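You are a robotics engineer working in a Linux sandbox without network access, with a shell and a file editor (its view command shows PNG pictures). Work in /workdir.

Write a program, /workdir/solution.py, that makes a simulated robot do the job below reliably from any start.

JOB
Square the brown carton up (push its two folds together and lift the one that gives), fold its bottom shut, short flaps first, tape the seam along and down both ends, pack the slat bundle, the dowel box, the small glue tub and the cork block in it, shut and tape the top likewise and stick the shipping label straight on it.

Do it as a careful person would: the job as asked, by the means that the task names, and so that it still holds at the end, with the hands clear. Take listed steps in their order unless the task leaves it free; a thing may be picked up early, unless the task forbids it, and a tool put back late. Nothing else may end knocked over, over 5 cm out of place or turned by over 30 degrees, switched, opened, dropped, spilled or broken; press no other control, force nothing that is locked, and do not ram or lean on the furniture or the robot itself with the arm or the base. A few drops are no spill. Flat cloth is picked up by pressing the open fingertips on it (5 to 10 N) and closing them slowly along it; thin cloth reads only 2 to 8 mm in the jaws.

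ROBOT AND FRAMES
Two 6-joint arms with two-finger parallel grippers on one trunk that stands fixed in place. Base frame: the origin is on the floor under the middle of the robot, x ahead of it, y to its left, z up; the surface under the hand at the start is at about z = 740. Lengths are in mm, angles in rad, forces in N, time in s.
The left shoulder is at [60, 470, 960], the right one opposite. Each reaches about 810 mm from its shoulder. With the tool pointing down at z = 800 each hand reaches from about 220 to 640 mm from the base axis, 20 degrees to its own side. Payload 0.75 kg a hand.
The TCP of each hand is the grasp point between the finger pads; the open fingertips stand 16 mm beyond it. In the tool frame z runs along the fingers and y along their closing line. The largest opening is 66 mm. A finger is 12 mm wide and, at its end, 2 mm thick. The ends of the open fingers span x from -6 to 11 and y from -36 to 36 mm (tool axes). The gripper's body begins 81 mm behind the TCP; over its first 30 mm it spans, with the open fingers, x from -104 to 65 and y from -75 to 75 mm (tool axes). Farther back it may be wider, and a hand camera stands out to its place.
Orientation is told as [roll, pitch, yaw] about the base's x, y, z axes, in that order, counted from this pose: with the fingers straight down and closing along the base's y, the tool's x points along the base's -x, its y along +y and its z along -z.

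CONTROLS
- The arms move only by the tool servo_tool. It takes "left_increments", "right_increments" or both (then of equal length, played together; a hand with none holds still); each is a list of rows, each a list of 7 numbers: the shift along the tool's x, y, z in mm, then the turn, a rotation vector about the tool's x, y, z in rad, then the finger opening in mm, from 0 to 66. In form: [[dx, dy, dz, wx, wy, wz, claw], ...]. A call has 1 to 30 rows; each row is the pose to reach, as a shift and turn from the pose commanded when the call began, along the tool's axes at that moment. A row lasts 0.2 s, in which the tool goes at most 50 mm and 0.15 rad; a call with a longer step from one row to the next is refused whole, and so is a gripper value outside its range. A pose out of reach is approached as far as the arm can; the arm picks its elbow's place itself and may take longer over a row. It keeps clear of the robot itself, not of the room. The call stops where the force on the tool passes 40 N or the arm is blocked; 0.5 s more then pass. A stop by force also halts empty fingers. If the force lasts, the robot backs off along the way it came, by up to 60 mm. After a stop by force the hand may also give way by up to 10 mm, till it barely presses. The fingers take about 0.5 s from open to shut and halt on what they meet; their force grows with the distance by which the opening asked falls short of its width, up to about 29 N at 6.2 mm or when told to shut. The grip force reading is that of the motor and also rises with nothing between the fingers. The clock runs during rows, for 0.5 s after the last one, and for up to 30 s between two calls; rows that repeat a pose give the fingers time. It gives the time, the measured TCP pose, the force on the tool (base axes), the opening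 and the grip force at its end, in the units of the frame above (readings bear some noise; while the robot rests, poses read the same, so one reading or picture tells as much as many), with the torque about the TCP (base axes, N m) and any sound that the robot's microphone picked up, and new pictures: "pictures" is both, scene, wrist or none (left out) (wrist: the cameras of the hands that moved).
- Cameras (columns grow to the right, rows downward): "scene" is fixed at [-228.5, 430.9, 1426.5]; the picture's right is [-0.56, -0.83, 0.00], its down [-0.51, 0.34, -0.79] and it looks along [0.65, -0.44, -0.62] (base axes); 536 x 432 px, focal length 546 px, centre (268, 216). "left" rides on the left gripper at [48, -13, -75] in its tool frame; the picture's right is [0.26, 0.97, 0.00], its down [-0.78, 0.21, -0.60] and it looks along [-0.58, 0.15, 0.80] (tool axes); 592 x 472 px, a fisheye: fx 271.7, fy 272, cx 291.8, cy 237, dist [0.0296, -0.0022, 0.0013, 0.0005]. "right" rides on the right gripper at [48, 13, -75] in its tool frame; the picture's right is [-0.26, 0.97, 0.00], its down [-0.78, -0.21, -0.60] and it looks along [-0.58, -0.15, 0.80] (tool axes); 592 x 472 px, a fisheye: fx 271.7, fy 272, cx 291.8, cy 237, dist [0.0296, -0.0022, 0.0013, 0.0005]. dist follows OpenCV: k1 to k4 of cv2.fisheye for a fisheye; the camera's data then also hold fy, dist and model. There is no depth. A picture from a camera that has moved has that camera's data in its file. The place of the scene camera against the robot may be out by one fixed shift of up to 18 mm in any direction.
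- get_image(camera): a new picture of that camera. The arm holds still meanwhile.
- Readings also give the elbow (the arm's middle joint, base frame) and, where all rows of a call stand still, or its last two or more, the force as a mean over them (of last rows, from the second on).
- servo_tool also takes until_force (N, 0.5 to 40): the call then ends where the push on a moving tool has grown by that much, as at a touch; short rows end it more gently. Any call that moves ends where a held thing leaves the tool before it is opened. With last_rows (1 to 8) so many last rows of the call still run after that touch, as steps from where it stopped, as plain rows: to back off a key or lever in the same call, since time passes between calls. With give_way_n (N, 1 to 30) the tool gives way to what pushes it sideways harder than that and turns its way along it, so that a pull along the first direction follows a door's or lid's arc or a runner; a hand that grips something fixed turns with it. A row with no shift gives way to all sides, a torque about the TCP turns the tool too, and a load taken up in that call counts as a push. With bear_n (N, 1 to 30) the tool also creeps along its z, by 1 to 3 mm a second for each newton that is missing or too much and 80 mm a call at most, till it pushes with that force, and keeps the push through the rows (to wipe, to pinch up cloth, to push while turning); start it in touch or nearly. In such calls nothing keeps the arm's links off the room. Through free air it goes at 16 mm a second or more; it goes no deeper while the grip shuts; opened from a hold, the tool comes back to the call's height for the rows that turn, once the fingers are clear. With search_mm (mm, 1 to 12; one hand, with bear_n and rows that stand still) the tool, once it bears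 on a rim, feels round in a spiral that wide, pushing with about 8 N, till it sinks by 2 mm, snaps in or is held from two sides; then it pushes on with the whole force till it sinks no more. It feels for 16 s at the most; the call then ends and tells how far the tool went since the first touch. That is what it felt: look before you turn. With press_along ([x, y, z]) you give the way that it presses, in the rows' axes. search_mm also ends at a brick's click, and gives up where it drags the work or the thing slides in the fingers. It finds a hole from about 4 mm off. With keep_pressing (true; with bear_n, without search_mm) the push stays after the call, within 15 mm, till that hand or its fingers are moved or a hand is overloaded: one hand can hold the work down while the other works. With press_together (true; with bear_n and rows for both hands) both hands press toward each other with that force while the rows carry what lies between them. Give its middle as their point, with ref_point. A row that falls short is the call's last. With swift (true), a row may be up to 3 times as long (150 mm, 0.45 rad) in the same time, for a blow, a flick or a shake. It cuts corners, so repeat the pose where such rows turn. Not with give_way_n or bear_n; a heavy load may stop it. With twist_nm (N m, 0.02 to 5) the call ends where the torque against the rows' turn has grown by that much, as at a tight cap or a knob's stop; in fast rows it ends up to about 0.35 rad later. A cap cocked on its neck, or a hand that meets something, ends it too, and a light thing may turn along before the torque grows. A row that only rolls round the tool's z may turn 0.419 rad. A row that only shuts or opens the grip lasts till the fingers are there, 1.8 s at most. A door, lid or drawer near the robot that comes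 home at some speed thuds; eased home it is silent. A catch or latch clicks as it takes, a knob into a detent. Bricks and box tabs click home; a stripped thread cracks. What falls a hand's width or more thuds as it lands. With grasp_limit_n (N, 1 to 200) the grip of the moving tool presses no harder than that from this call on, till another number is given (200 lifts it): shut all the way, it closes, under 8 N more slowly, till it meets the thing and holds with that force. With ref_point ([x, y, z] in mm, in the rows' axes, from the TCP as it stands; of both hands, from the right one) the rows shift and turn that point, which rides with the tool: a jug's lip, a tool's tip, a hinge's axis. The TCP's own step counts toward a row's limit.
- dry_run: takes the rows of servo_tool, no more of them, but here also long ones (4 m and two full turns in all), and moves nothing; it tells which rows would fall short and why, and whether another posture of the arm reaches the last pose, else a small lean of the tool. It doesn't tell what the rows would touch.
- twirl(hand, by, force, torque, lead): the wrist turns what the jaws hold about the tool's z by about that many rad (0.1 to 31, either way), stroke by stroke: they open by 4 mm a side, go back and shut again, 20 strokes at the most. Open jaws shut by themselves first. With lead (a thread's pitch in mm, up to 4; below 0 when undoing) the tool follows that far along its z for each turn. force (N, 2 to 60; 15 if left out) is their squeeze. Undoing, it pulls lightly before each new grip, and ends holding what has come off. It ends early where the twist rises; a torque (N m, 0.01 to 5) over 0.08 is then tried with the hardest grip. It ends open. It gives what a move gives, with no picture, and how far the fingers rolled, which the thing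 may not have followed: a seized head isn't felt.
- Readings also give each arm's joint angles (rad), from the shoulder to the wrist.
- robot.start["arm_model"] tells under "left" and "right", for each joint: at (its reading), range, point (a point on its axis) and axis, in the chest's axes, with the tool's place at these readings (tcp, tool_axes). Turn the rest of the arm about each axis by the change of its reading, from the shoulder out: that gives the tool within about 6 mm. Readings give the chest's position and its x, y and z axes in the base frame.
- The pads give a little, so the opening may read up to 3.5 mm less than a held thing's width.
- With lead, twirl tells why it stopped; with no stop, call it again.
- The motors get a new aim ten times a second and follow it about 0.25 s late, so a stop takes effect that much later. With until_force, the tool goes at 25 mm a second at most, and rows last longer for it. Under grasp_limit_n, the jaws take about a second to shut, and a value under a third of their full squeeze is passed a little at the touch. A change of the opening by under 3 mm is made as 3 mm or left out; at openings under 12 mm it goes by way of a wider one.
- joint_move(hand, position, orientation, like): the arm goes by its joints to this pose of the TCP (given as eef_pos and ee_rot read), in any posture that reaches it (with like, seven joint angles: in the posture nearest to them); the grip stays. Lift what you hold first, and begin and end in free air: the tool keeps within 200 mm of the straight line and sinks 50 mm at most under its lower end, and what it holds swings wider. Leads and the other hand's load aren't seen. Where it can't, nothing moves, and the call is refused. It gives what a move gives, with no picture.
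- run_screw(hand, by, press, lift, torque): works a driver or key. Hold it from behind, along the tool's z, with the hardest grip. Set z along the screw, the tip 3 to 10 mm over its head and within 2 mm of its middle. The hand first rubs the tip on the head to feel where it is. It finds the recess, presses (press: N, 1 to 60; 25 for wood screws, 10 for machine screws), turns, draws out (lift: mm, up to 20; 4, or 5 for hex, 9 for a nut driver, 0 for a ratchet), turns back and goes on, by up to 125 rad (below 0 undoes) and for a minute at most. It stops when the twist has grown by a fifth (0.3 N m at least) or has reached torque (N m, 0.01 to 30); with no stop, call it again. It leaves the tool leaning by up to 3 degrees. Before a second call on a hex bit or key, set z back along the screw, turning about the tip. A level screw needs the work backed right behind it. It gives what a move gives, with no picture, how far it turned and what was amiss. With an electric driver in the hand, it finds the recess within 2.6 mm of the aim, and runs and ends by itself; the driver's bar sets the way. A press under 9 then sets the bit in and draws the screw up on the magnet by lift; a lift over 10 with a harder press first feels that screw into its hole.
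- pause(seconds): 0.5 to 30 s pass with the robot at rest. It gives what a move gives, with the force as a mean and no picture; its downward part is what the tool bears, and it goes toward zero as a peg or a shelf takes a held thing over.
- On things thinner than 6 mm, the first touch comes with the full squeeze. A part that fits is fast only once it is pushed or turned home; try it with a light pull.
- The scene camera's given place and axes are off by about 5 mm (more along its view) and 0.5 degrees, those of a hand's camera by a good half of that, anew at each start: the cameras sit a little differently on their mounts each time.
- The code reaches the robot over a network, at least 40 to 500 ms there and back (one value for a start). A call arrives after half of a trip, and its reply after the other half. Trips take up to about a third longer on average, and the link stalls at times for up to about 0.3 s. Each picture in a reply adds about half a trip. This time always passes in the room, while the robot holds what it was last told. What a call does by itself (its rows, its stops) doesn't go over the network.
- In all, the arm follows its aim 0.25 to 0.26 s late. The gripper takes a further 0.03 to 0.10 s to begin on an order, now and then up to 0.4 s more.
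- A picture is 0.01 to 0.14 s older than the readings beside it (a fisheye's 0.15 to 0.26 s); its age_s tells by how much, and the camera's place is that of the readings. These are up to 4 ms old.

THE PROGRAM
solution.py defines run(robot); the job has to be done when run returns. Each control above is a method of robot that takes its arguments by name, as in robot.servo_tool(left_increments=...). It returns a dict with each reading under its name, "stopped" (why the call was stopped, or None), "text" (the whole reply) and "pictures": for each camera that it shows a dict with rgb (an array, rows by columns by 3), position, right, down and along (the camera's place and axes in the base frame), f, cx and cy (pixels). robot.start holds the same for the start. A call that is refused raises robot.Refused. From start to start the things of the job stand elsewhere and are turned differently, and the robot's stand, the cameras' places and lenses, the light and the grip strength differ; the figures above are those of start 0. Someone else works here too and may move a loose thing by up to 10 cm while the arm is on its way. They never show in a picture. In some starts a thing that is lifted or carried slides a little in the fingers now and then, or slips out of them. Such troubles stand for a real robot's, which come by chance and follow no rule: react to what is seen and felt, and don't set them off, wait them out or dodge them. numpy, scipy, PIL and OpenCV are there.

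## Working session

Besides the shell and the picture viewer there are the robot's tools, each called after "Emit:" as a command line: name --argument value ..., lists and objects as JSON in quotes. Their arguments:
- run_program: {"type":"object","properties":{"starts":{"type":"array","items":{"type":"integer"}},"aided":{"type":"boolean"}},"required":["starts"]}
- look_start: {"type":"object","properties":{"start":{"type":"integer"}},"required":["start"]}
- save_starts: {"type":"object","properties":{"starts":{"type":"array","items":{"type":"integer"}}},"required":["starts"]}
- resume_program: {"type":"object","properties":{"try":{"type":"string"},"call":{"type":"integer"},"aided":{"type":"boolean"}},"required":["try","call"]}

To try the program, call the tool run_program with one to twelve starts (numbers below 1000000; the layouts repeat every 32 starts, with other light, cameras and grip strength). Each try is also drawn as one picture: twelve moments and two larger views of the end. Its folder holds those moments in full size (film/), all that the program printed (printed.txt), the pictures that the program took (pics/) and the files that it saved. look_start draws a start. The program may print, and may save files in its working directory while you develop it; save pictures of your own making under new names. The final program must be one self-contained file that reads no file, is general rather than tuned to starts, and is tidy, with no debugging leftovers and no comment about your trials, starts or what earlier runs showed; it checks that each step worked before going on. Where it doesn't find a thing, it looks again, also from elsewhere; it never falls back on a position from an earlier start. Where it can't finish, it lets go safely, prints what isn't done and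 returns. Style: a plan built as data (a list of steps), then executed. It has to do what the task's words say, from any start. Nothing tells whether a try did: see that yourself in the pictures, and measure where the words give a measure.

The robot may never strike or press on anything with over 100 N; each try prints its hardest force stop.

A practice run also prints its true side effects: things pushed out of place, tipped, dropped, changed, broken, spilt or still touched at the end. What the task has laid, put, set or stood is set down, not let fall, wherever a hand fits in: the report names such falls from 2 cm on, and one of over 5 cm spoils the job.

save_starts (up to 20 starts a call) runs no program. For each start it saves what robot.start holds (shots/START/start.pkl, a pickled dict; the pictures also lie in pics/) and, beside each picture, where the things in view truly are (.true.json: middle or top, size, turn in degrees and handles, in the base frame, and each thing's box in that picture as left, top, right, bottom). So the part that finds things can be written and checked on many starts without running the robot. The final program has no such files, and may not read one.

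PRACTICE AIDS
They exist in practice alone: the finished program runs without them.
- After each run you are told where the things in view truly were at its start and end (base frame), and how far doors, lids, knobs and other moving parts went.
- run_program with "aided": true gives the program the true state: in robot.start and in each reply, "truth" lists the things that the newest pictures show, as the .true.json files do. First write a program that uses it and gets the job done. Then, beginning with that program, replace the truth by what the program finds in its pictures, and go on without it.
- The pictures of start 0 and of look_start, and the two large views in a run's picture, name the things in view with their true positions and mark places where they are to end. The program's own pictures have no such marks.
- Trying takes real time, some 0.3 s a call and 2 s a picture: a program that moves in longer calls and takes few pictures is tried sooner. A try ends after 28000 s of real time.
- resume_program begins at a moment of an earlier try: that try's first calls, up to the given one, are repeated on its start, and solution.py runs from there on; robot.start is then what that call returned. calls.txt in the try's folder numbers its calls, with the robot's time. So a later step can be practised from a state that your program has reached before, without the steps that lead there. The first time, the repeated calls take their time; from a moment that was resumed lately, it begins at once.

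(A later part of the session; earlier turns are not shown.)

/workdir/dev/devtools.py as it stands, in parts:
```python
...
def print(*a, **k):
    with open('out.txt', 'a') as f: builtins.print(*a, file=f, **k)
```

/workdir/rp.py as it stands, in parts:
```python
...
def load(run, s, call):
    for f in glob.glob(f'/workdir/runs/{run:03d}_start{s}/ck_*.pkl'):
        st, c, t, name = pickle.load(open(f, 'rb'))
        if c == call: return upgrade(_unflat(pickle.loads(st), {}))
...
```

```bash
cd /workdir && sed -n 55,112p runs/101_start1034/calls.txt | cut -c1-170; cat pv.py | head -40; ./py pv.py 101 1034 '57-110:scene' 4 0.7
```

```text
55 127.0 s servo_tool
56 128.1 s servo_tool
57 128.3 s get_image
58 128.6 s get_image
59 130.9 s servo_tool
60 132.0 s servo_tool
61 133.1 s servo_tool
62 135.4 s servo_tool
63 138.5 s servo_tool
64 139.8 s servo_tool
65 139.9 s get_image
66 140.2 s get_image
67 141.5 s servo_tool
68 142.4 s joint_move
69 144.1 s servo_tool
70 145.0 s servo_tool
71 145.1 s get_image
72 145.4 s get_image
73 147.7 s servo_tool
74 154.4 s servo_tool
75 156.5 s servo_tool
76 157.8 s servo_tool
77 158.9 s servo_tool
78 159.7 s servo_tool
79 159.9 s get_image
80 160.2 s get_image
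81 162.5 s servo_tool
82 163.3 s servo_tool
83 163.5 s get_image
84 163.8 s get_image
85 167.5 s servo_tool
86 168.3 s servo_tool
87 168.6 s get_image
88 168.9 s get_image
89 172.5 s servo_tool
90 173.4 s servo_tool
91 173.6 s get_image
92 173.9 s get_image
93 176.3 s joint_move
94 177.2 s servo_tool
95 178.5 s servo_tool
96 180.4 s servo_tool
97 182.7 s servo_tool
98 184.0 s servo_tool
99 185.8 s servo_tool
100 188.1 s servo_tool
101 189.8 s servo_tool
102 192.2 s servo_tool
103 195.6 s servo_tool
104 196.4 s servo_tool
105 197.3 s servo_tool
106 200.7 s servo_tool
107 201.6 s servo_tool
108 201.8 s get_image
109 202.1 s get_image
110 202.4 s get_image
111 224.7 s get_image
112 225.0 s get_image
"""pv.py RUN START CALLS [cols scale]: tiles the program's own pictures (a-b ranges, optional :camera)"""
import sys, glob, cv2, numpy as np, os
run, s = int(sys.argv[1]), sys.argv[2]; d = f'/workdir/runs/{run:03d}_start{s}/pics'
fs = sorted(glob.glob(d + '/*.png')); sel = []
for spec in sys.argv[3].split(','):
    r, _, cam = spec.partition(':'); a, _, b = r.partition('-'); a = int(a); b = int(b or a)
    sel += [f for f in fs if a <= int(os.path.basename(f).split('_')[0]) <= b and os.path.basename(f).split('_')[1].startswith(cam)]
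cols = int(sys.argv[4]) if len(sys.argv) > 4 else 4; sc = float(sys.argv[5]) if len(sys.argv) > 5 else .5
W, H = int(592 * sc), int(472 * sc); M = np.zeros((H * ((len(sel) + cols - 1) // cols), W * cols, 3), np.uint8)
for k, f in enumerate(sel):
    im = cv2.resize(cv2.imread(f), None, fx=sc, fy=sc, interpolation=cv2.INTER_AREA)[:H, :W]
    cv2.putText(im, os.path.basename(f)[:-4], (3, 14), 0, .5, (0, 255, 255), 1); M[k // cols * H:k // cols * H + im.shape[0], k % cols * W:k % cols * W + im.shape[1]] = im
if os.path.exists('/workdir/v/a.png'): os.remove('/workdir/v/a.png')
cv2.imwrite('/workdir/v/a.png', M); print(len(sel))
9
```

```bash
cd /workdir && ./py pv.py 101 1034 '57-66,71-72,79-80,83-84,87-88,91-92,108-110' 5 0.55; cat runs/101_start1034/printed.txt | head -20
```

```text
7
Trying to square the carton up: the gun is not seen lying on the table.
Trying to shut and tape the bottom: stopped in row 2 (right hand): the force on the tool passed its limit at 40 N (the readings are from after the stop); the commanded pose is now the measured one.
Trying to shut and tape the bottom: the gun is not seen lying on the table.
Trying to shut and tape the bottom: stopped in row 3 (right hand): the force on the tool passed its limit at 40 N (the readings are from after the stop); the commanded pose is now the measured one.
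Trying to shut and tape the bottom: the gun is not seen lying on the table.
Not done: shut and tape the bottom; turn the carton over; pack the slat bundle; pack the dowel box; pack the glue tub; pack the cork block; shut and tape the top; stick the label on; press the label on; tidy up
```

View /workdir/v/a.png

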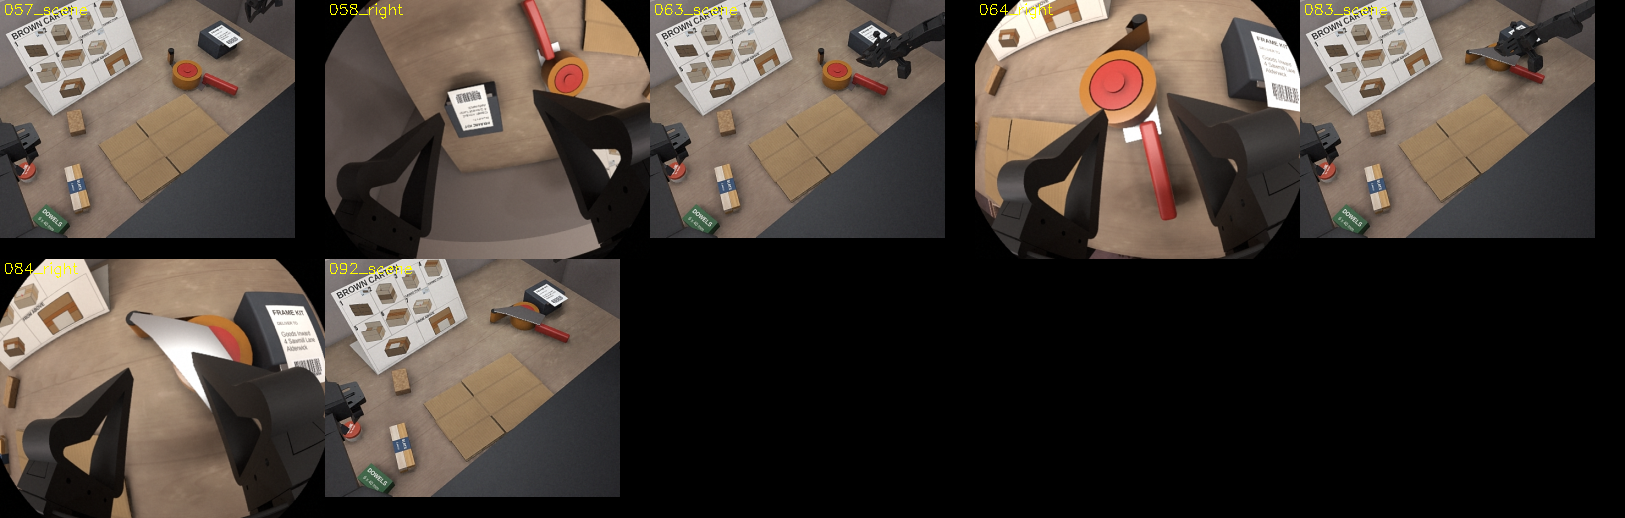

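```bash
cd /workdir && ls runs/101_start1034/pics | grep png | sed -n 50,100p | tr '\n' ' '; ./py pv.py 101 1034 '65-82' 4 0.6
```

```text
124_left.png 125_right.png 126_scene.png 127_left.png 128_right.png 138_scene.png 139_left.png 140_right.png 152_scene.png 153_left.png 154_right.png 166_scene.png 167_left.png 168_right.png 179_scene.png 180_left.png 181_right.png 190_scene.png 191_left.png 192_right.png 193_scene.png 194_left.png 195_right.png 203_scene.png 204_left.png 205_right.png 209_scene.png 210_left.png 211_right.png 216_scene.png 217_left.png 218_right.png 227_scene.png 228_left.png 229_right.png 234_scene.png 235_left.png 236_right.png 239_scene.png 240_left.png 241_right.png 245_scene.png 246_left.png 247_right.png 254_scene.png 255_left.png 256_right.png 259_scene.png 260_left.png 261_right.png 266_scene.png 4
```

View /workdir/v/a.png

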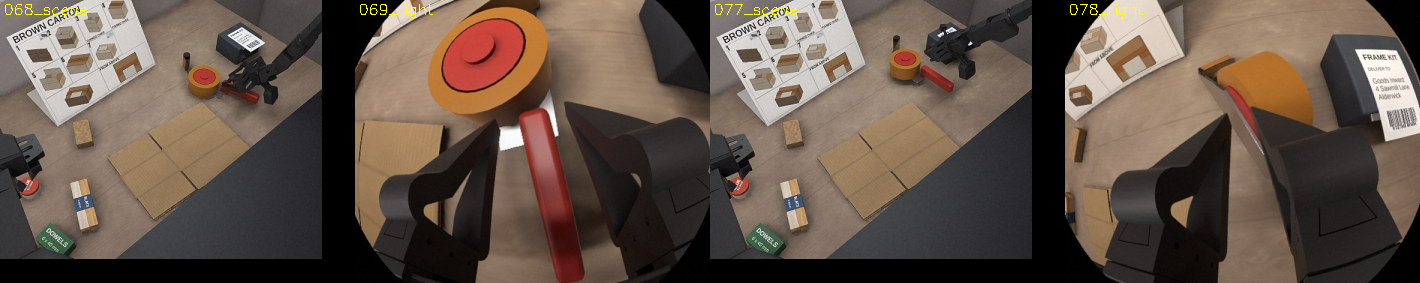

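```bash
cd /workdir && ls runs/101_start1034/pics | grep png | sed -n 24,52p | tr '\n' ' '; sed -n 1,60p runs/101_start1034/calls.txt | tr '\n' ';' | cut -c1-1500; ./py pv.py 101 1034 '77-78,83' 3 1.0; python3 -c "
import json
for n in ('069_right','078_right','084_right'):
    print(json.load(open('/workdir/runs/101_start1034/pics/'+n+'.json')))"
```

```text
047_left.png 048_right.png 050_left.png 051_right.png 054_left.png 055_right.png 056_scene.png 057_scene.png 058_right.png 063_scene.png 064_right.png 068_scene.png 069_right.png 077_scene.png 078_right.png 083_scene.png 084_right.png 092_scene.png 093_right.png 096_scene.png 097_right.png 100_scene.png 101_right.png 104_scene.png 105_right.png 123_scene.png 124_left.png 125_right.png 126_scene.png 1 1.2 s joint_move;2 3.2 s joint_move;3 6.9 s servo_tool;4 7.1 s get_image;5 7.3 s get_image;6 14.1 s servo_tool;7 18.0 s servo_tool;8 18.2 s get_image;9 18.4 s get_image;10 25.3 s servo_tool;11 28.4 s servo_tool;12 28.6 s get_image;13 28.9 s get_image;14 32.4 s servo_tool;15 32.6 s get_image;16 32.9 s get_image;17 35.9 s servo_tool;18 36.1 s get_image;19 36.3 s get_image;20 43.1 s servo_tool;21 44.2 s servo_tool;22 44.3 s get_image;23 44.6 s get_image;24 50.4 s servo_tool;25 50.5 s get_image;26 50.8 s get_image;27 57.7 s servo_tool;28 58.8 s servo_tool;29 59.0 s get_image;30 59.3 s get_image;31 65.7 s servo_tool;32 65.8 s get_image;33 66.1 s get_image;34 68.7 s servo_tool;35 68.9 s get_image;36 69.2 s get_image;37 73.7 s servo_tool;38 73.8 s get_image;39 74.1 s get_image;40 76.5 s servo_tool;41 76.9 s get_image;42 77.1 s get_image;43 79.3 s servo_tool;44 79.4 s get_image;45 79.7 s get_image;46 80.0 s get_image;47 110.2 s get_image;48 110.5 s get_image;49 112.3 s servo_tool;50 119.1 s servo_tool;51 122.4 s servo_tool;52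 122.6 s get_image;53 122.8 s get_image;54 125.9 s servo_tool;55 127.0 s servo_tool;56 128.1 s servo_tool;57 128.3 s get_image;58 128.6 s get_image;59 130.9 s servo_tool;60 132.0 s servo_tool;
3
{'position': [381.6, -320.4, 881.5], 'right': [-0.0029, -0.9831, -0.1829], 'down': [-0.9983, 0.0135, -0.0572], 'along': [0.0587, 0.1824, -0.9815], 'f': 271.7, 'cx': 291.8, 'cy': 237.0, 'fy': 272.0, 'dist': [0.0296, -0.0022, 0.0013, 0.0005], 'model': 'fisheye', 'age_s': 0.162}
{'position': [441.1, -314.7, 968.3], 'right': [-0.1761, -0.9562, -0.234], 'down': [-0.9769, 0.199, -0.0782], 'along': [0.1213, 0.2148, -0.9691], 'f': 271.7, 'cx': 291.8, 'cy': 237.0, 'fy': 272.0, 'dist': [0.0296, -0.0022, 0.0013, 0.0005], 'model': 'fisheye', 'age_s': 0.175}
{'position': [441.6, -314.6, 968.8], 'right': [-0.1752, -0.957, -0.2311], 'down': [-0.9766, 0.1986, -0.0821], 'along': [0.1246, 0.2114, -0.9694], 'f': 271.7, 'cx': 291.8, 'cy': 237.0, 'fy': 272.0, 'dist': [0.0296, -0.0022, 0.0013, 0.0005], 'model': 'fisheye', 'age_s': 0.169}
```

View /workdir/v/a.png

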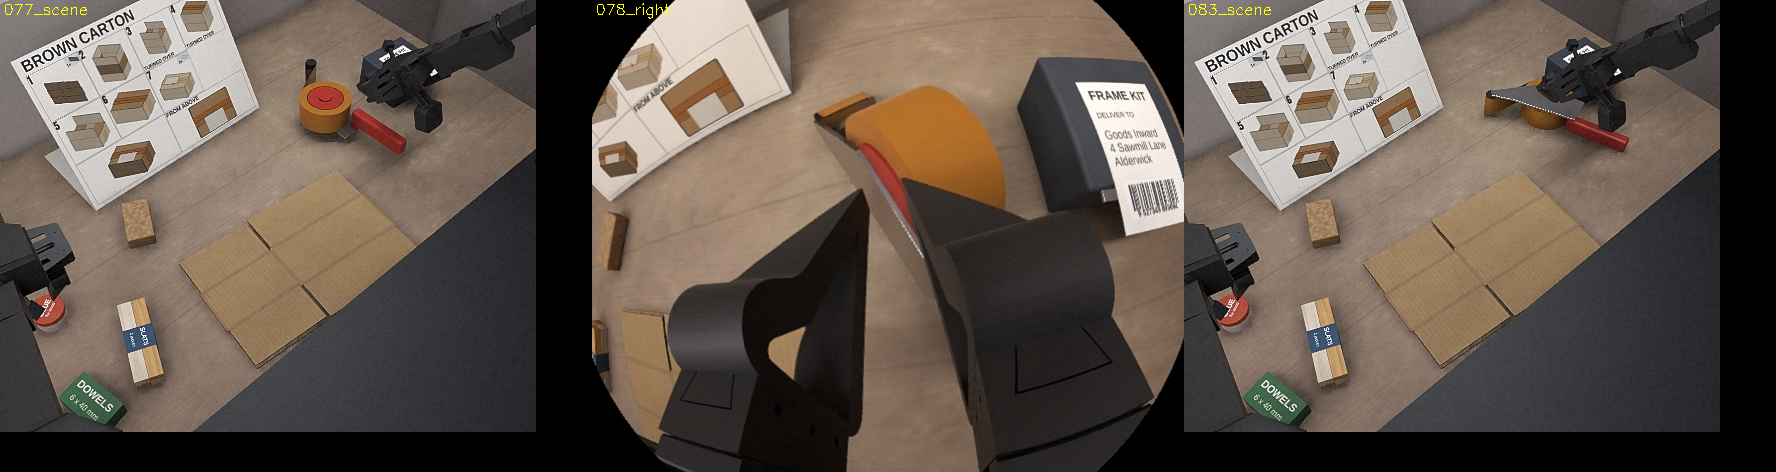

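```bash
cd /workdir; cat runs/101_start1020/printed.txt; ls runs/101_start1020/pics | grep scene.png | tr '\n' ' '; ./py pv.py 101 1020 '200-560:scene' 7 0.42
```

```text
Trying to shut and tape the bottom: the hands cannot get there.
Trying to shut and tape the bottom: the hands cannot get there.
Trying to shut and tape the bottom: the right hand cannot reach [ 126.  134. 1010.].
Trying to shut and tape the bottom: the hands cannot get there.
Not done: shut and tape the bottom; turn the carton over; pack the slat bundle; pack the dowel box; pack the glue tub; pack the cork block; shut and tape the top; stick the label on; press the label on; tidy up
000_scene.png 056_scene.png 108_scene.png 158_scene.png 169_scene.png 183_scene.png 195_scene.png 198_scene.png 210_scene.png 216_scene.png 223_scene.png 238_scene.png 245_scene.png 251_scene.png 257_scene.png 267_scene.png 272_scene.png 278_scene.png 284_scene.png 287_scene.png 308_scene.png 311_scene.png 318_scene.png 323_scene.png 329_scene.png 335_scene.png 338_scene.png 359_scene.png 362_scene.png 367_scene.png 372_scene.png 377_scene.png 383_scene.png 386_scene.png 391_scene.png 398_scene.png 410_scene.png 413_scene.png 420_scene.png 423_scene.png 433_scene.png 439_scene.png 442_scene.png 462_scene.png 465_scene.png 470_scene.png 478_scene.png 487_scene.png 494_scene.png 502_scene.png 505_scene.png 43
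```

View /workdir/v/a.png

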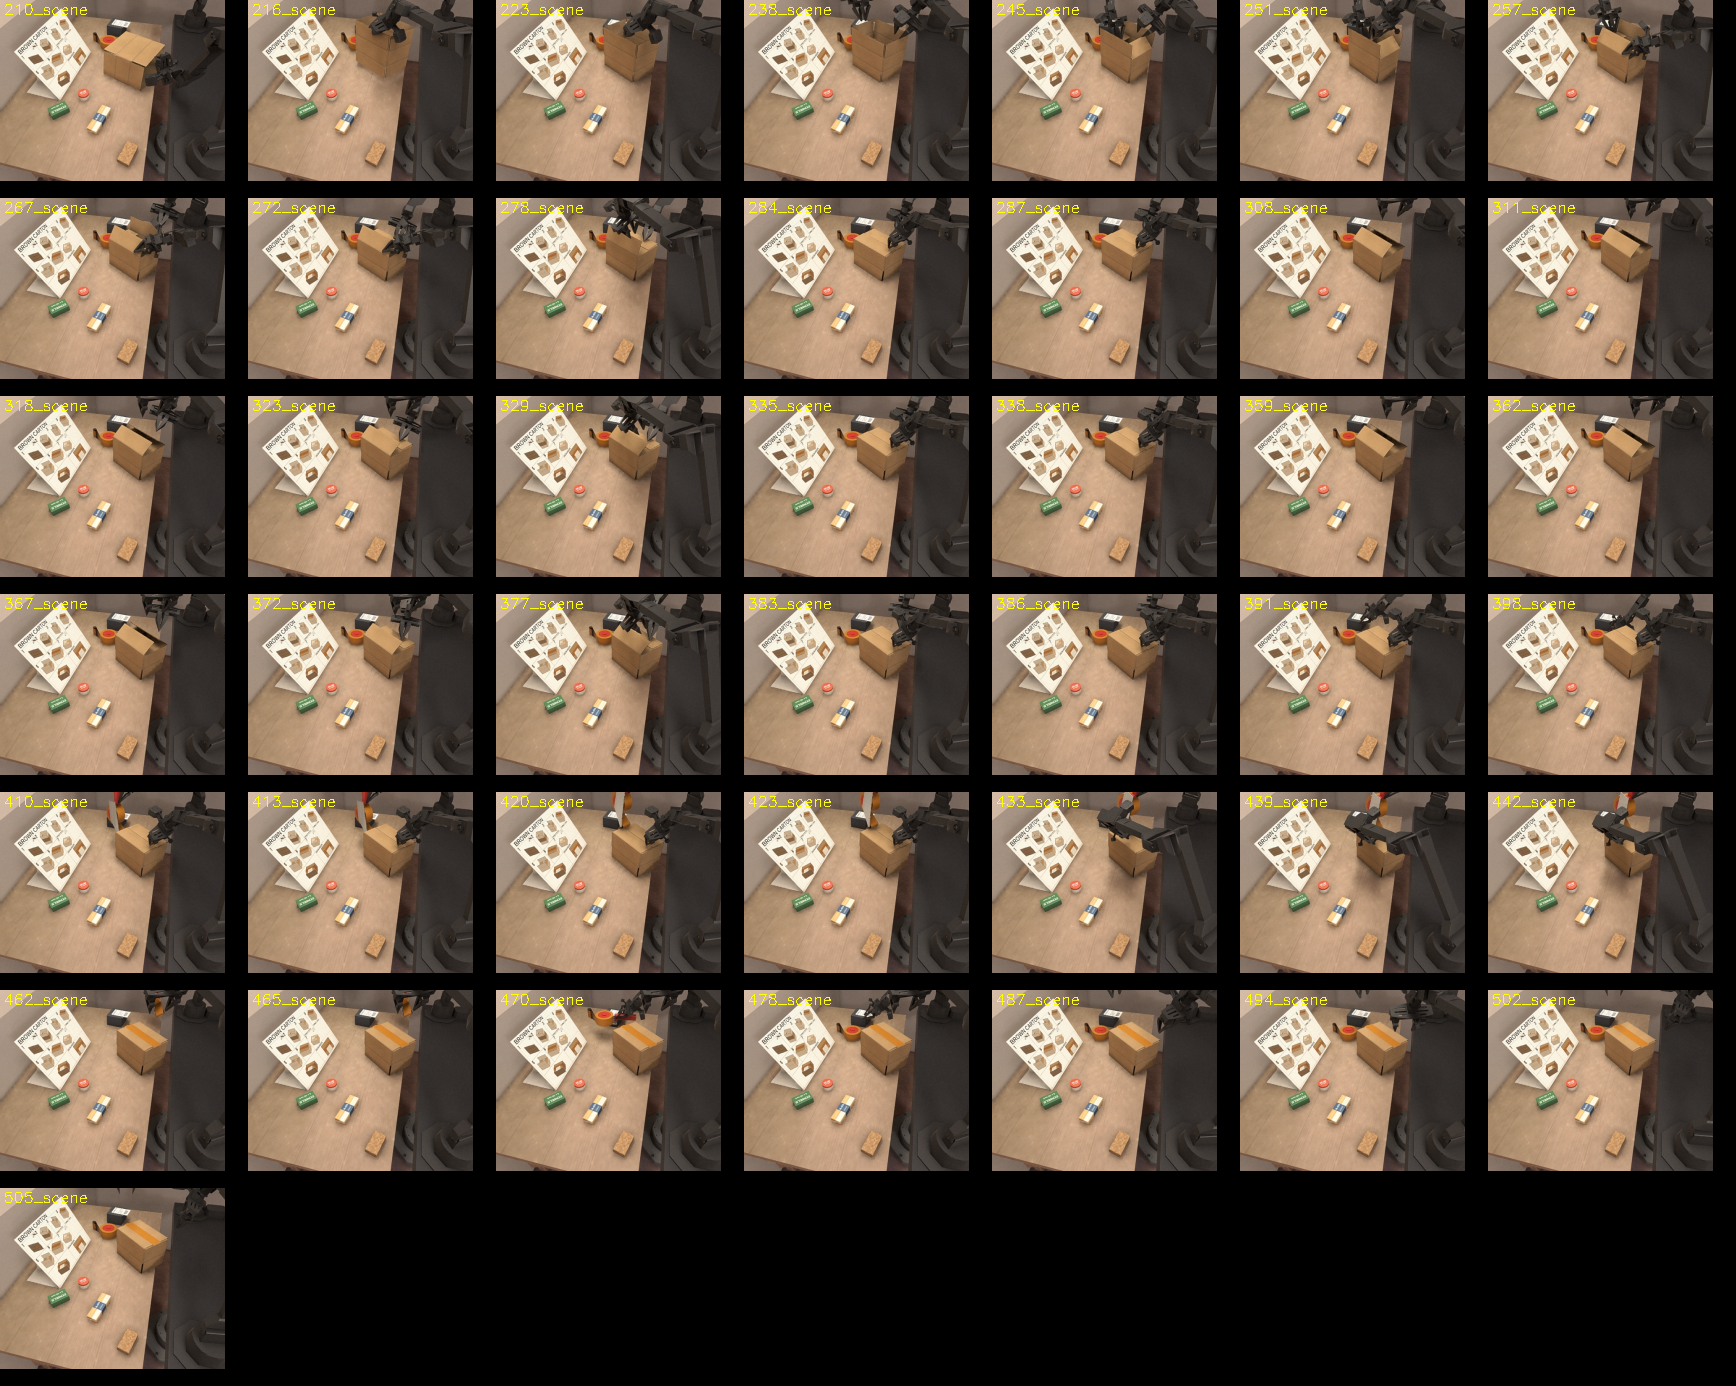

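```bash
cd /workdir; cat runs/101_start1033/printed.txt; ls runs/101_start1033/pics | grep png | sort -n | tail -95 | tr '\n' ' '
```

```text
Trying to square the carton up: the carton is not where it should be.
Trying to stick the label on: stopped in row 14 (right hand): the force on the tool passed its limit at 40 N (the readings are from after the stop); the commanded pose is now the measured one.
Trying to stick the label on: stopped in row 7 (right hand): the force on the tool passed its limit at 40 N (the readings are from after the stop); the commanded pose is now the measured one.
Trying to stick the label on: stopped in row 7 (right hand): the force on the tool passed its limit at 40 N (the readings are from after the stop); the commanded pose is now the measured one.
611_left.png 612_right.png 616_scene.png 617_left.png 618_right.png 622_scene.png 623_left.png 624_right.png 630_scene.png 631_left.png 632_right.png 635_scene.png 636_left.png 637_right.png 642_scene.png 643_left.png 644_right.png 648_scene.png 649_left.png 650_right.png 651_scene.png 652_right.png 659_scene.png 660_right.png 663_scene.png 664_right.png 672_scene.png 673_left.png 674_right.png 675_scene.png 676_right.png 682_scene.png 683_left.png 684_right.png 685_scene.png 686_right.png 695_scene.png 696_left.png 697_right.png 702_scene.png 703_left.png 704_right.png 705_scene.png 706_right.png 713_scene.png 714_left.png 715_right.png 716_scene.png 717_right.png 727_scene.png 728_right.png 736_scene.png 737_right.png 748_scene.png 749_left.png 750_right.png 754_scene.png 755_right.png 760_scene.png 761_right.png 796_scene.png 797_left.png 798_right.png 799_scene.png 800_left.png 801_right.png 803_scene.png 804_right.png 811_scene.png 812_left.png 813_right.png 815_scene.png 816_left.png 817_right.png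 839_scene.png 840_left.png 841_right.png 850_scene.png 851_left.png 852_right.png 853_scene.png 854_left.png 855_right.png 858_scene.png 859_right.png 860_scene.png 861_right.png 866_scene.png 867_right.png 870_scene.png 871_right.png 879_scene.png 880_right.png 886_scene.png 887_right.png 
```

```bash
cd /workdir && ./py pv.py 101 1033 '713-817' 6 0.5; grep -n -i "stop" runs/101_start1033/calls.txt | head
```

```text
30
```

View /workdir/v/a.png

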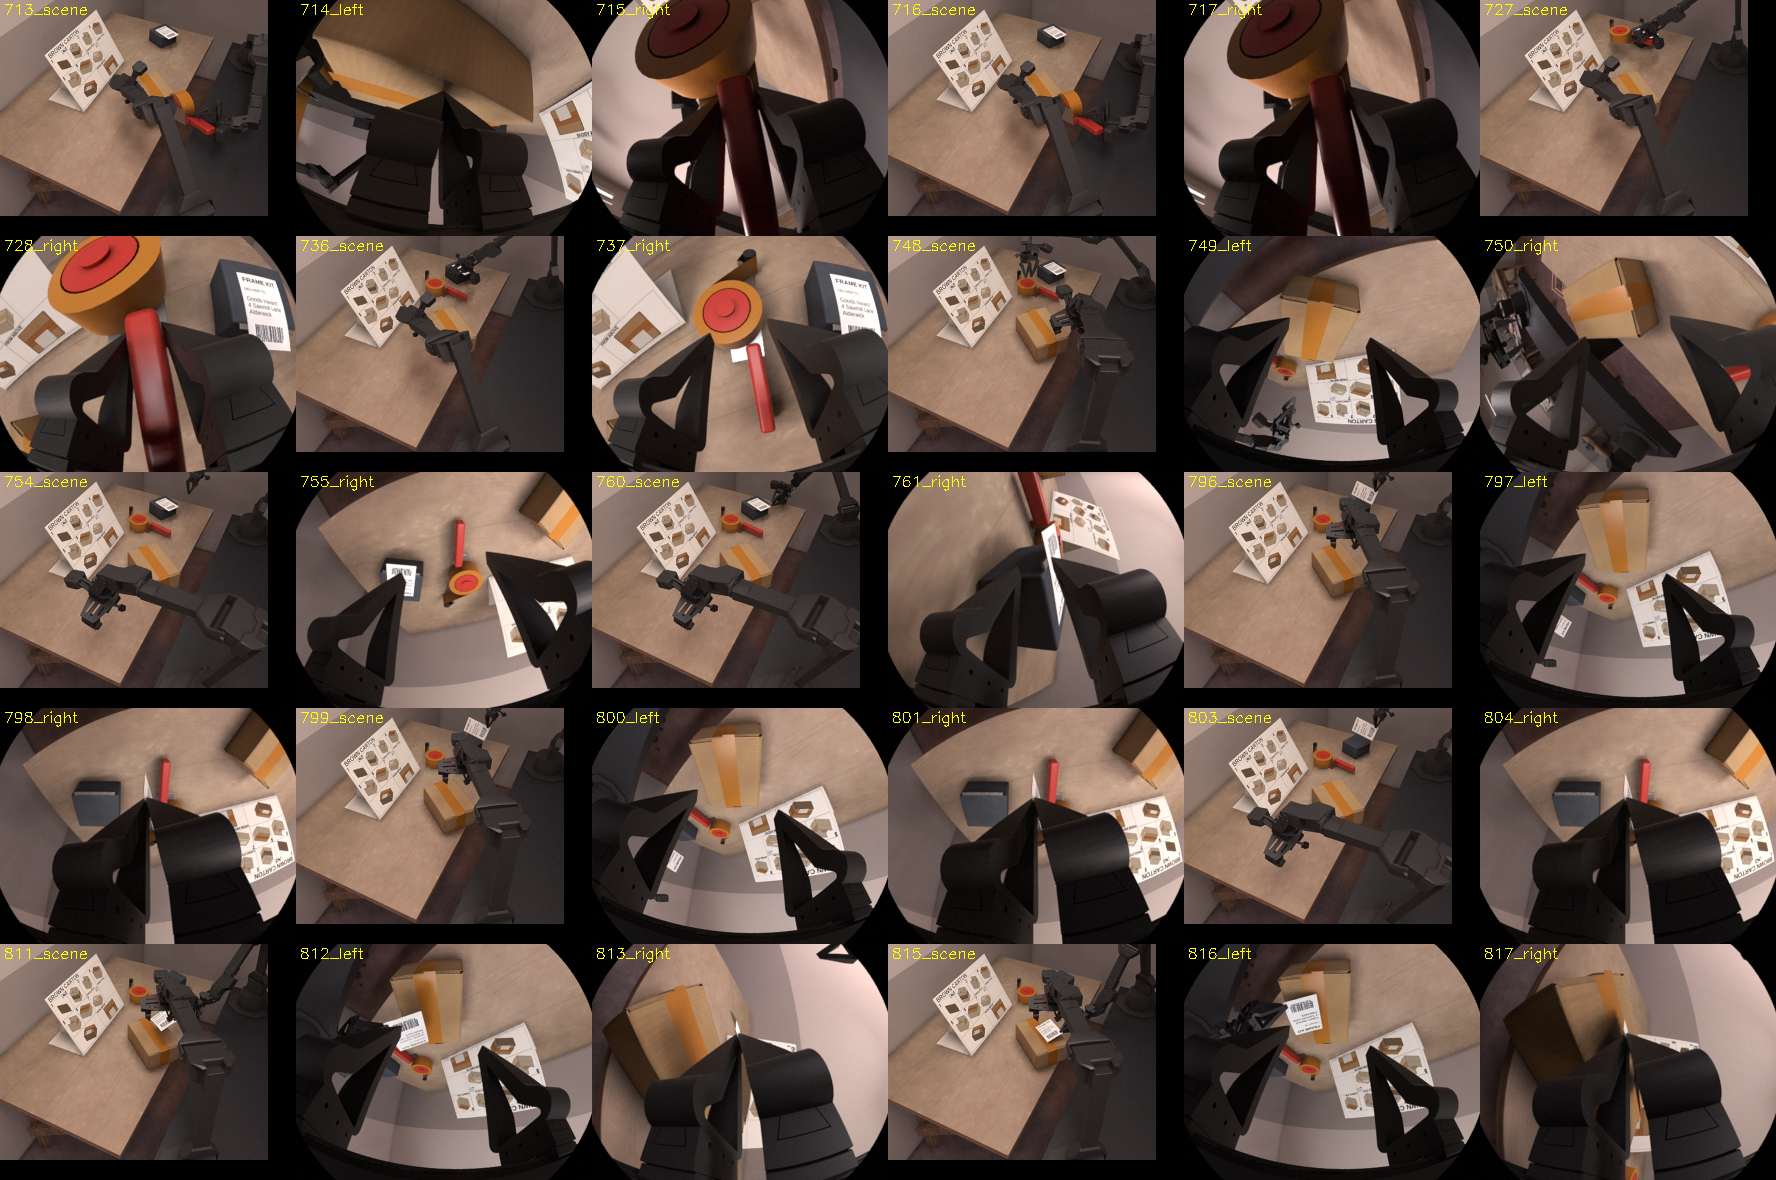

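```bash
cd /workdir && ./py pv.py 101 1033 '760-761,755,804' 4 0.85; grep -n "" runs/101_start1033/calls.txt | sed -n '690,745p' | cut -d: -f2 | tr '\n' ';'; cat dev/y1.py; ls dev; cat mk.sh
```

```text
4
690 1446.2 s get_image;691 1446.5 s get_image;692 1448.2 s servo_tool;693 1452.4 s servo_tool;694 1454.9 s servo_tool;695 1457.4 s servo_tool;696 1461.5 s servo_tool;697 1468.2 s servo_tool;698 1470.1 s servo_tool;699 1473.0 s servo_tool;700 1479.3 s servo_tool;701 1479.5 s get_image;702 1479.8 s get_image;703 1482.4 s servo_tool;704 1483.5 s servo_tool;705 1484.5 s servo_tool;706 1485.6 s servo_tool;707 1487.7 s servo_tool;708 1489.1 s servo_tool;709 1491.6 s servo_tool;710 1491.8 s get_image;711 1492.0 s get_image;712 1497.2 s servo_tool;713 1498.5 s servo_tool;714 1499.3 s servo_tool;715 1506.1 s servo_tool;716 1512.8 s servo_tool;717 1516.0 s servo_tool;718 1517.5 s servo_tool;719 1518.6 s servo_tool;720 1519.7 s servo_tool;721 1520.5 s servo_tool;722 1520.7 s get_image;723 1521.0 s get_image;724 1521.3 s get_image;725 1534.8 s servo_tool;726 1541.5 s servo_tool;727 1542.4 s servo_tool;728 1542.8 s get_image;729 1543.0 s get_image;730 1544.7 s servo_tool;731 1546.0 s servo_tool;732 1550.5 s servo_tool;733 1552.0 s servo_tool;734 1552.1 s get_image;735 1552.4 s get_image;736 1554.2 s servo_tool;737 1555.2 s servo_tool;738 1557.1 s servo_tool;739 1558.1 s servo_tool;740 1559.2 s servo_tool;741 1560.3 s servo_tool;742 1561.3 s servo_tool;743 1568.0 s servo_tool;744 1571.5 s servo_tool;745 1572.3 s joint_move;STOP = 99; TRIES = 3; SHIFT = 0
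base.py
devtools.py
e1.py
e2.py
e3.py
kin.py
rep.py
stubs.py
x0.py
x1.py
x1_square.py
x1_squeeze.py
x1_stand.py
x2.py
x3.py
x3_tape.py
x4.py
x4_long.py
x5.py
x5_tape.py
x6.py
y1.py
y2.py
y3.py
y4.py
#!/bin/bash
cd /workdir; cat src/*.py dev/devtools.py $(for f in "$@"; do echo dev/$f.py; done) > solution.py; python3 -m py_compile solution.py
```

View /workdir/v/a.png

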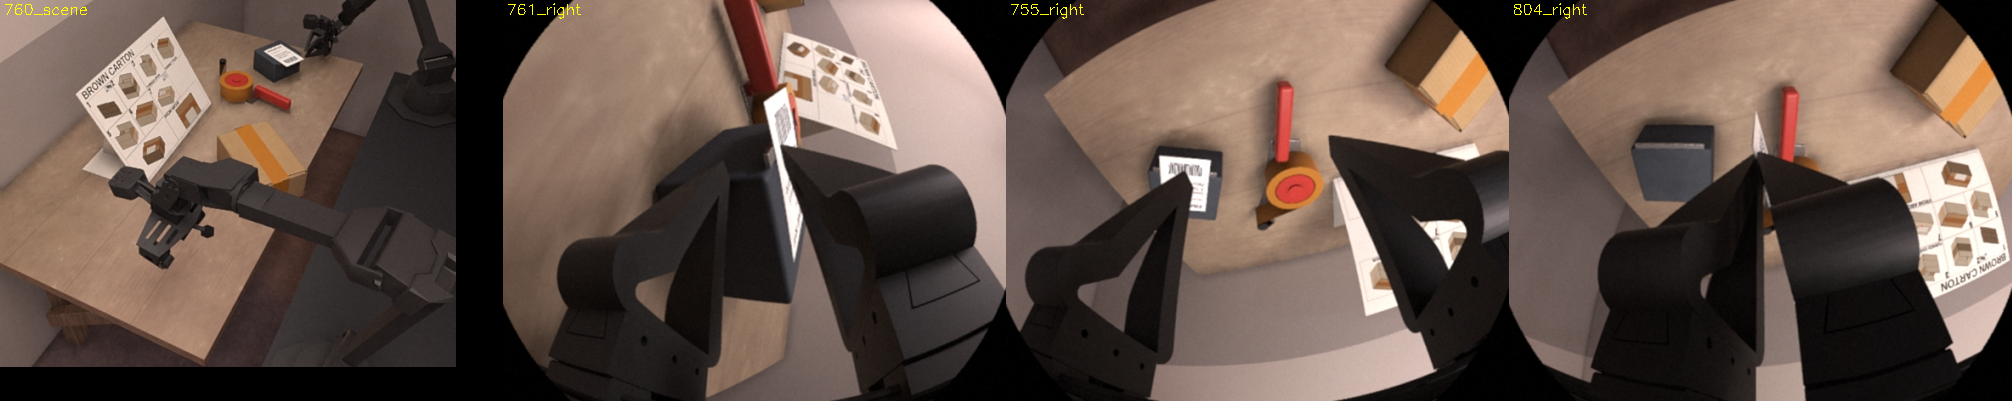

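```bash
cd /workdir && cat dev/rep.py | cut -c1-220 | head -90; cat dev/y4.py | head -30; cat dev/devtools.py | cut -c1-200 | head -70
```

```text
NAMES = dict(slat='slat bundle', dowel='dowel box', tub='small glue tub', cork='cork block', gun='red tape gun', feeder='shipping label', label='shipping label')
FRAME = [np.eye(4)]
def true_pose(name):
    t = TRUTH[NAMES.get(name, name)]; return FRAME[0] @ pose(t['centre'], rot(Z, t['yaw']))
def fresh(name, n=2): return NAMES[name] in TRUTH and TRUTH[NAMES[name]]['seen'] >= DEV['calls'] - n
def explain(options, scenes, idle=None):
    tracks = []
    for arm, paths in options.items():
        rs = [rate(arm, p, scenes) for p in paths]; k = int(np.argmax([r[0] for r in rs])); m, qs = rs[k]; p = paths[k]
        print(arm.name, [round(max(-99, r[0])) for r in rs][:16])
        if qs is None:
            print('   ', [max([round(ease(arm, q)) for q in arm.postures(w[0])], default=None) for w in p]); continue
        print('  ease', [round(ease(arm, q)) for q in qs]); print('  dist', [round(s.clearance(arm_balls(arm, q, w[1]))) for q, w, s in zip(qs, p, itertools.cycle(scenes))])
        d, n, B = min((s.distance(b[None]), n, tuple(b)) for n, (q, s) in enumerate(zip(qs, itertools.cycle(scenes))) for b in arm_balls(arm, q, 0)[len(FINGER_BALLS):]); print('  ball', round(d), n, np.round(B), apply(in
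        tracks.append([loaded_balls(arm, q, w[1]) for q, w in zip(qs, p)])
    if idle and tracks: tracks.append([loaded_balls(idle, idle.q, idle.width)] * len(tracks[0]))
    if len(tracks) == 2: print('  hands', [round(d) for d in map(ball_distance, *tracks)])
def true_carton(since=3):
    fr = {n[13:]: t for n, t in TRUTH.items() if n.startswith('brown carton') and 'centre' in t and t['seen'] >= max(x['seen'] for x in TRUTH.values()) - since}
    sides = ['back', 'right', 'front', 'left']
    a = [180 - t['now'] if n == 'back wall' else t['now'] for n, t in fr.items() if n.endswith('wall')]
    names = [s + ' wall' if s != 'front' else '' for s in sides] + [f'{s} {e} flap' for e in ('bottom', 'top') for s in sides]
    c = Carton(np.eye(4), np.mean(a) if a else 90, [TRUTH.get('brown carton ' + n, {}).get('now', 0) for n in names[4:]])
    P = np.array([(T[:3, 3], apply(FRAME[0], fr[n]['centre'])) for n, (T, _) in zip(names, c.boxes()) if n in fr]); m = P.mean(0)
    U, _, V = np.linalg.svd((P[:, 1] - m[1]).T @ (P[:, 0] - m[0])); R = U @ np.diag([1, 1, np.linalg.det(U @ V)]) @ V
    return c.changed(T=pose(m[1] - R @ m[0], R))
def nearest_telling(c, like): return min((c, c.turned_round(), c.turned_over(), c.turned_over().turned_round()), key=lambda k: gap(k.T, like.T)[1])
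def I(a): return ' '.join(str(int(round(x))) for x in np.ravel(a))
def tell(c): return f"{I(c.T[:3, 3])} y{heading(c.T[:3, 0]):.0f} c{c.corner:.0f} [{I(c.flaps[:4])}]"
def safe(f):
    def g(*a):
        try: f(*a)
        except Exception as e: print('  ?', f.__name__, repr(e)[:60])
    return g
@safe
def report_all(job, views):
    print('\n  rise', job.robot.left.rise[2].round(1))
    if TRUTH:
        FRAME[0] = np.eye(4); ks = [k for k in job.things if NAMES.get(k) in TRUTH]
        P = np.array([(true_pose(k)[:2, 3], job.things[k][:2, 3]) for k in ks]); ok = norm(P[:, 0] - P[:, 1]) < 25; m = P[ok].mean(0); a, b = (P[ok] - m).transpose(1, 0, 2)
        R = rot(Z, np.degrees(np.arctan2((a[:, 0] * b[:, 1] - a[:, 1] * b[:, 0]).sum(), (a * b).sum())))
        job.frame = FRAME[0] = pose(np.r_[m[1], 0] - R @ np.r_[m[0], 0], R)
        print('  found', *[f"{k} {norm((job.things[k] - true_pose(k))[:2, 3]):.1f}" for k in ks])
@safe
def report_carton(job, views, expected, result):
    s, share, c = result; o = f"  C#{DEV['calls']} {s:.0f} {share:.2f} {tell(c)}"
    LOG.append(('carton', DEV['calls'], dict(expected=[vars(e) for e in expected], got=vars(c), tints={v.arm.name if v.arm else 'scene': job.tints[v.arm] for v in views}, frame=FRAME[0])))
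    if TRUTH:
        t = nearest_telling(true_carton(2), c); d = gap(t.T, c.T)
        o += f' e{d[0]:.1f}' if d[0] < 4 and d[1] < 2 and abs(t.corner - c.corner) < 3 and abs(t.flaps - c.flaps).max() < 7 else f' TRUE {tell(t)} {I(t.flaps[4:])} a{d[1]:.0f}'
    print(o)
@safe
def report_thing(job, name, score, share, T):
    o = f"  L#{DEV['calls']} {name} {score:.0f} {share:.2f} {I(T[:3, 3])} y{heading(T[:, 0]):.0f}"
    if TRUTH and fresh(name): G = true_pose(name); o += f" e {I((T - G)[:3, 3])} y{wrap(heading(T[:, 0]) - heading(G[:, 0]), 180) * (name != 'tub'):.0f}" + (' TILT' * (TRUTH[NAMES[name]]['tilt'] > 3))
    print(o)
@safe
def report_grip(job, arm, score, share, T):
    name, grip = job.held[arm]; N = arm.now @ job.first_grips[arm]; D = inv(N) @ T
    o = f"  G#{DEV['calls']} {name} {score:.0f} {share:.2f} d {I(D[:3, 3])} r {np.degrees(rotvec(D)).round(1)} w{arm.width}"
    if TRUTH and fresh(name): o += f" true {I(apply(inv(N), true_pose(name)[:3, 3]))}"
    print(o)
@safe
def peek(job, name):
    if not TRUTH or 'DRY' in globals(): return
    job.robot.look(job.robot.right if job.held else job.robot.left); t = TRUTH[NAMES[name]]; G = true_pose(name)
    N = job.robot.right.now @ job.held[job.robot.right][1] if job.held else job.carton.T
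    print('  P', name, fresh(name, 0), I(apply(inv(N), G[:3, 3])), 'yaw', round(wrap(heading(G[:, 0]) - heading(N[:, 0]), 360)), 'tilt', t['tilt'])
@safe
def rel(job, tag, *arms):
    if not TRUTH or 'DRY' in globals(): return
    R = job.carton.T[:3, :3]; job.robot.look(arms[0]); c = nearest_telling(true_carton(0), job.carton)
    print('  R', tag, *[I((a.now - a.aim)[:3, 3] @ R) + ';' for a in arms], tell(c))
def upgrade(job):
    FRAME[0] = getattr(job, 'frame', np.eye(4)); return job
def run(link):
    job, done = restore(link); job = job or Job(link); n0, k0 = map(int, done.split()[0].split('.')) if done else (0, -1)
    n0 -= SHIFT * (n0 > 1)
    def wrapped(n, k, step):
        def f(job):
            DEV['step'] = getattr(step, '__name__', None) or step.keywords['name']; c = DEV['calls']; step(job)
            if DEV['calls'] > c: checkpoint(job, f"{n}.{k} {DEV['step']}")
        return f
    try:
        for n, (title, steps) in list(enumerate(PLAN))[n0:STOP]:
            steps = [wrapped(n, k, s) for k, s in enumerate(steps)]
            if not any(succeeds(job, title, [wrapped(n, -1, start_afresh)] + steps if attempt else steps[(k0 + 1) * (n == n0):]) for attempt in range(TRIES)):
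                succeeds(job, 'let go', [let_go_of_all, put_back]); print('NOT DONE', title); break
        else: print('ALL DONE', round(time.process_time()))
STOP = 10; TRIES = 1
PLAN[9] = (PLAN[9][0], PLAN[9][1][:6])

import pickle, os, glob, time, traceback
np.set_printoptions(precision=2, suppress=True, linewidth=200)
class _Log:
    def append(self, entry):
        if 'DRY' not in globals():
            with open('log.pkl', 'ab') as f: pickle.dump(entry, f)
LOG = _Log(); TRUTH = {}; DEV = dict(calls=0, quiet=True, time=0)
_call = Robot.call
def _devcall(self, control, **a):
    try: r = _call(self, control, **a)
    except Refusal as e:
        print('  REFUSED', DEV['calls'], control, str(e)[:330 if DEV.get('ref') != str(e) else 20], np.round(a.get('like', 0), 2)); DEV['ref'] = str(e); raise
    DEV['calls'] += 1
    DEV['time'] = r.get('time', DEV['time'])
    for t in r.get('truth') or []: TRUTH[t['name']] = dict(t, seen=DEV['calls'])
    extra = [l for l in r['text'].split('\n') if not l.startswith(('left_', 'right_', 'time', 'chest', 'taken', 'stops so far', 'heard: rip', 'left joints', 'right joints'))]
    extra += [l for l in r['text'].split('\n') if l.startswith(('left_', 'right_')) and l.split(':')[0].split('_', 1)[1] not in ('eef_pos', 'ee_rot', 'contact_force', 'mean force', 'ft_torque', 'width
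    if extra or r['stopped']: print('  !', DEV['calls'], *[e.split('; the commanded')[0] for e in extra])
    if r['stopped'] and 'held thing' not in r['stopped']: st('   stop', *self.arms)
    return r
Robot.call = _devcall
_play = Robot.play
def _devplay(self, tracks, **o):
    before = {a.name: a.q for a in tracks}
    r = _play(self, tracks, **o)
    LOG.append(('play', DEV['calls'], {a.name: dict(q0=before[a.name], rows=np.array([x[0] for x in tracks[a]]), trim=a.trim.copy(), q=a.joints + a.offset, now=a.now, aim=a.aim, force=a.force, torque=
    return r
Robot.play = _devplay
_look = Robot.look
def _devlook(self, arm=None):
    v = _look(self, arm)
    LOG.append(('view', DEV['calls'], dict({k: x for k, x in vars(v).items() if k != 'arm'}, name=arm.name if arm else 'scene', truth=dict(TRUTH), step=DEV.get('step'), hands={a.name: (a.now, a.joints
    return v
Robot.look = _devlook
def st(tag, *arms):
    for a in arms:
        print(f"{tag} #{DEV['calls']} {a.name[0]}", a.now[:3, 3].round(0), 'err', (a.now - a.aim)[:3, 3].round(1), np.degrees(rotvec(a.now @ inv(a.aim))).round(1), 'F', a.force.round(0), 'w', a.width,
def tr(tag='', *more):
    o = []
    for n, t in TRUTH.items():
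        if t['seen'] < DEV['calls']: continue
        if 'now' in t: o.append(''.join(w[0] for w in n.split()[2:]) + f"={t['now']:.0f}")
        elif n == 'brown carton' or any(m in n for m in more): o.insert(0, f"{n.split()[-1]} {t['centre']} yaw {t['yaw']} tilt {t['tilt']}")
    print('  T', tag, f"#{DEV['calls']}", ' '.join(o))
def dump_state(job):
    link = job.robot.link; job.robot.link = None
    try: s = pickle.dumps(_flat(job))
    finally: job.robot.link = link
    return s
def _flat(o, memo=None):
    memo = {} if memo is None else memo
    if type(o).__name__ in globals() and hasattr(o, '__dict__') and type(o) is globals()[type(o).__name__]:
        if id(o) in memo: return ('@ref', id(o))
        memo[id(o)] = 1; return ('@obj', id(o), type(o).__name__, {k: _flat(v, memo) for k, v in vars(o).items()})
    if isinstance(o, dict): return ('@dict', [(_flat(k, memo), _flat(v, memo)) for k, v in o.items()])
    if isinstance(o, (list, tuple)): return ('@seq', type(o), [_flat(v, memo) for v in o])
    return o
def _unflat(o, memo):
    if not isinstance(o, tuple): return o
    if o[0] == '@ref': return memo[o[1]]
    if o[0] == '@dict': return {_unflat(k, memo): _unflat(v, memo) for k, v in o[1]}
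    if o[0] == '@seq': return o[1](_unflat(v, memo) for v in o[2])
    x = memo[o[1]] = object.__new__(globals()[o[2]])
    for k, v in o[3].items(): x.__dict__[k] = _unflat(v, memo)
    return x
def checkpoint(job, name):
    pickle.dump((dump_state(job), DEV['calls'], dict(TRUTH), name), open(f"ck_{DEV['time']:.1f}_{job.robot.right.reading[0, 3]:.0f}.pkl", 'wb'))
    print(f"CK {name} call {DEV['calls']} t={DEV['time']:.0f}")
def restore(link):
```

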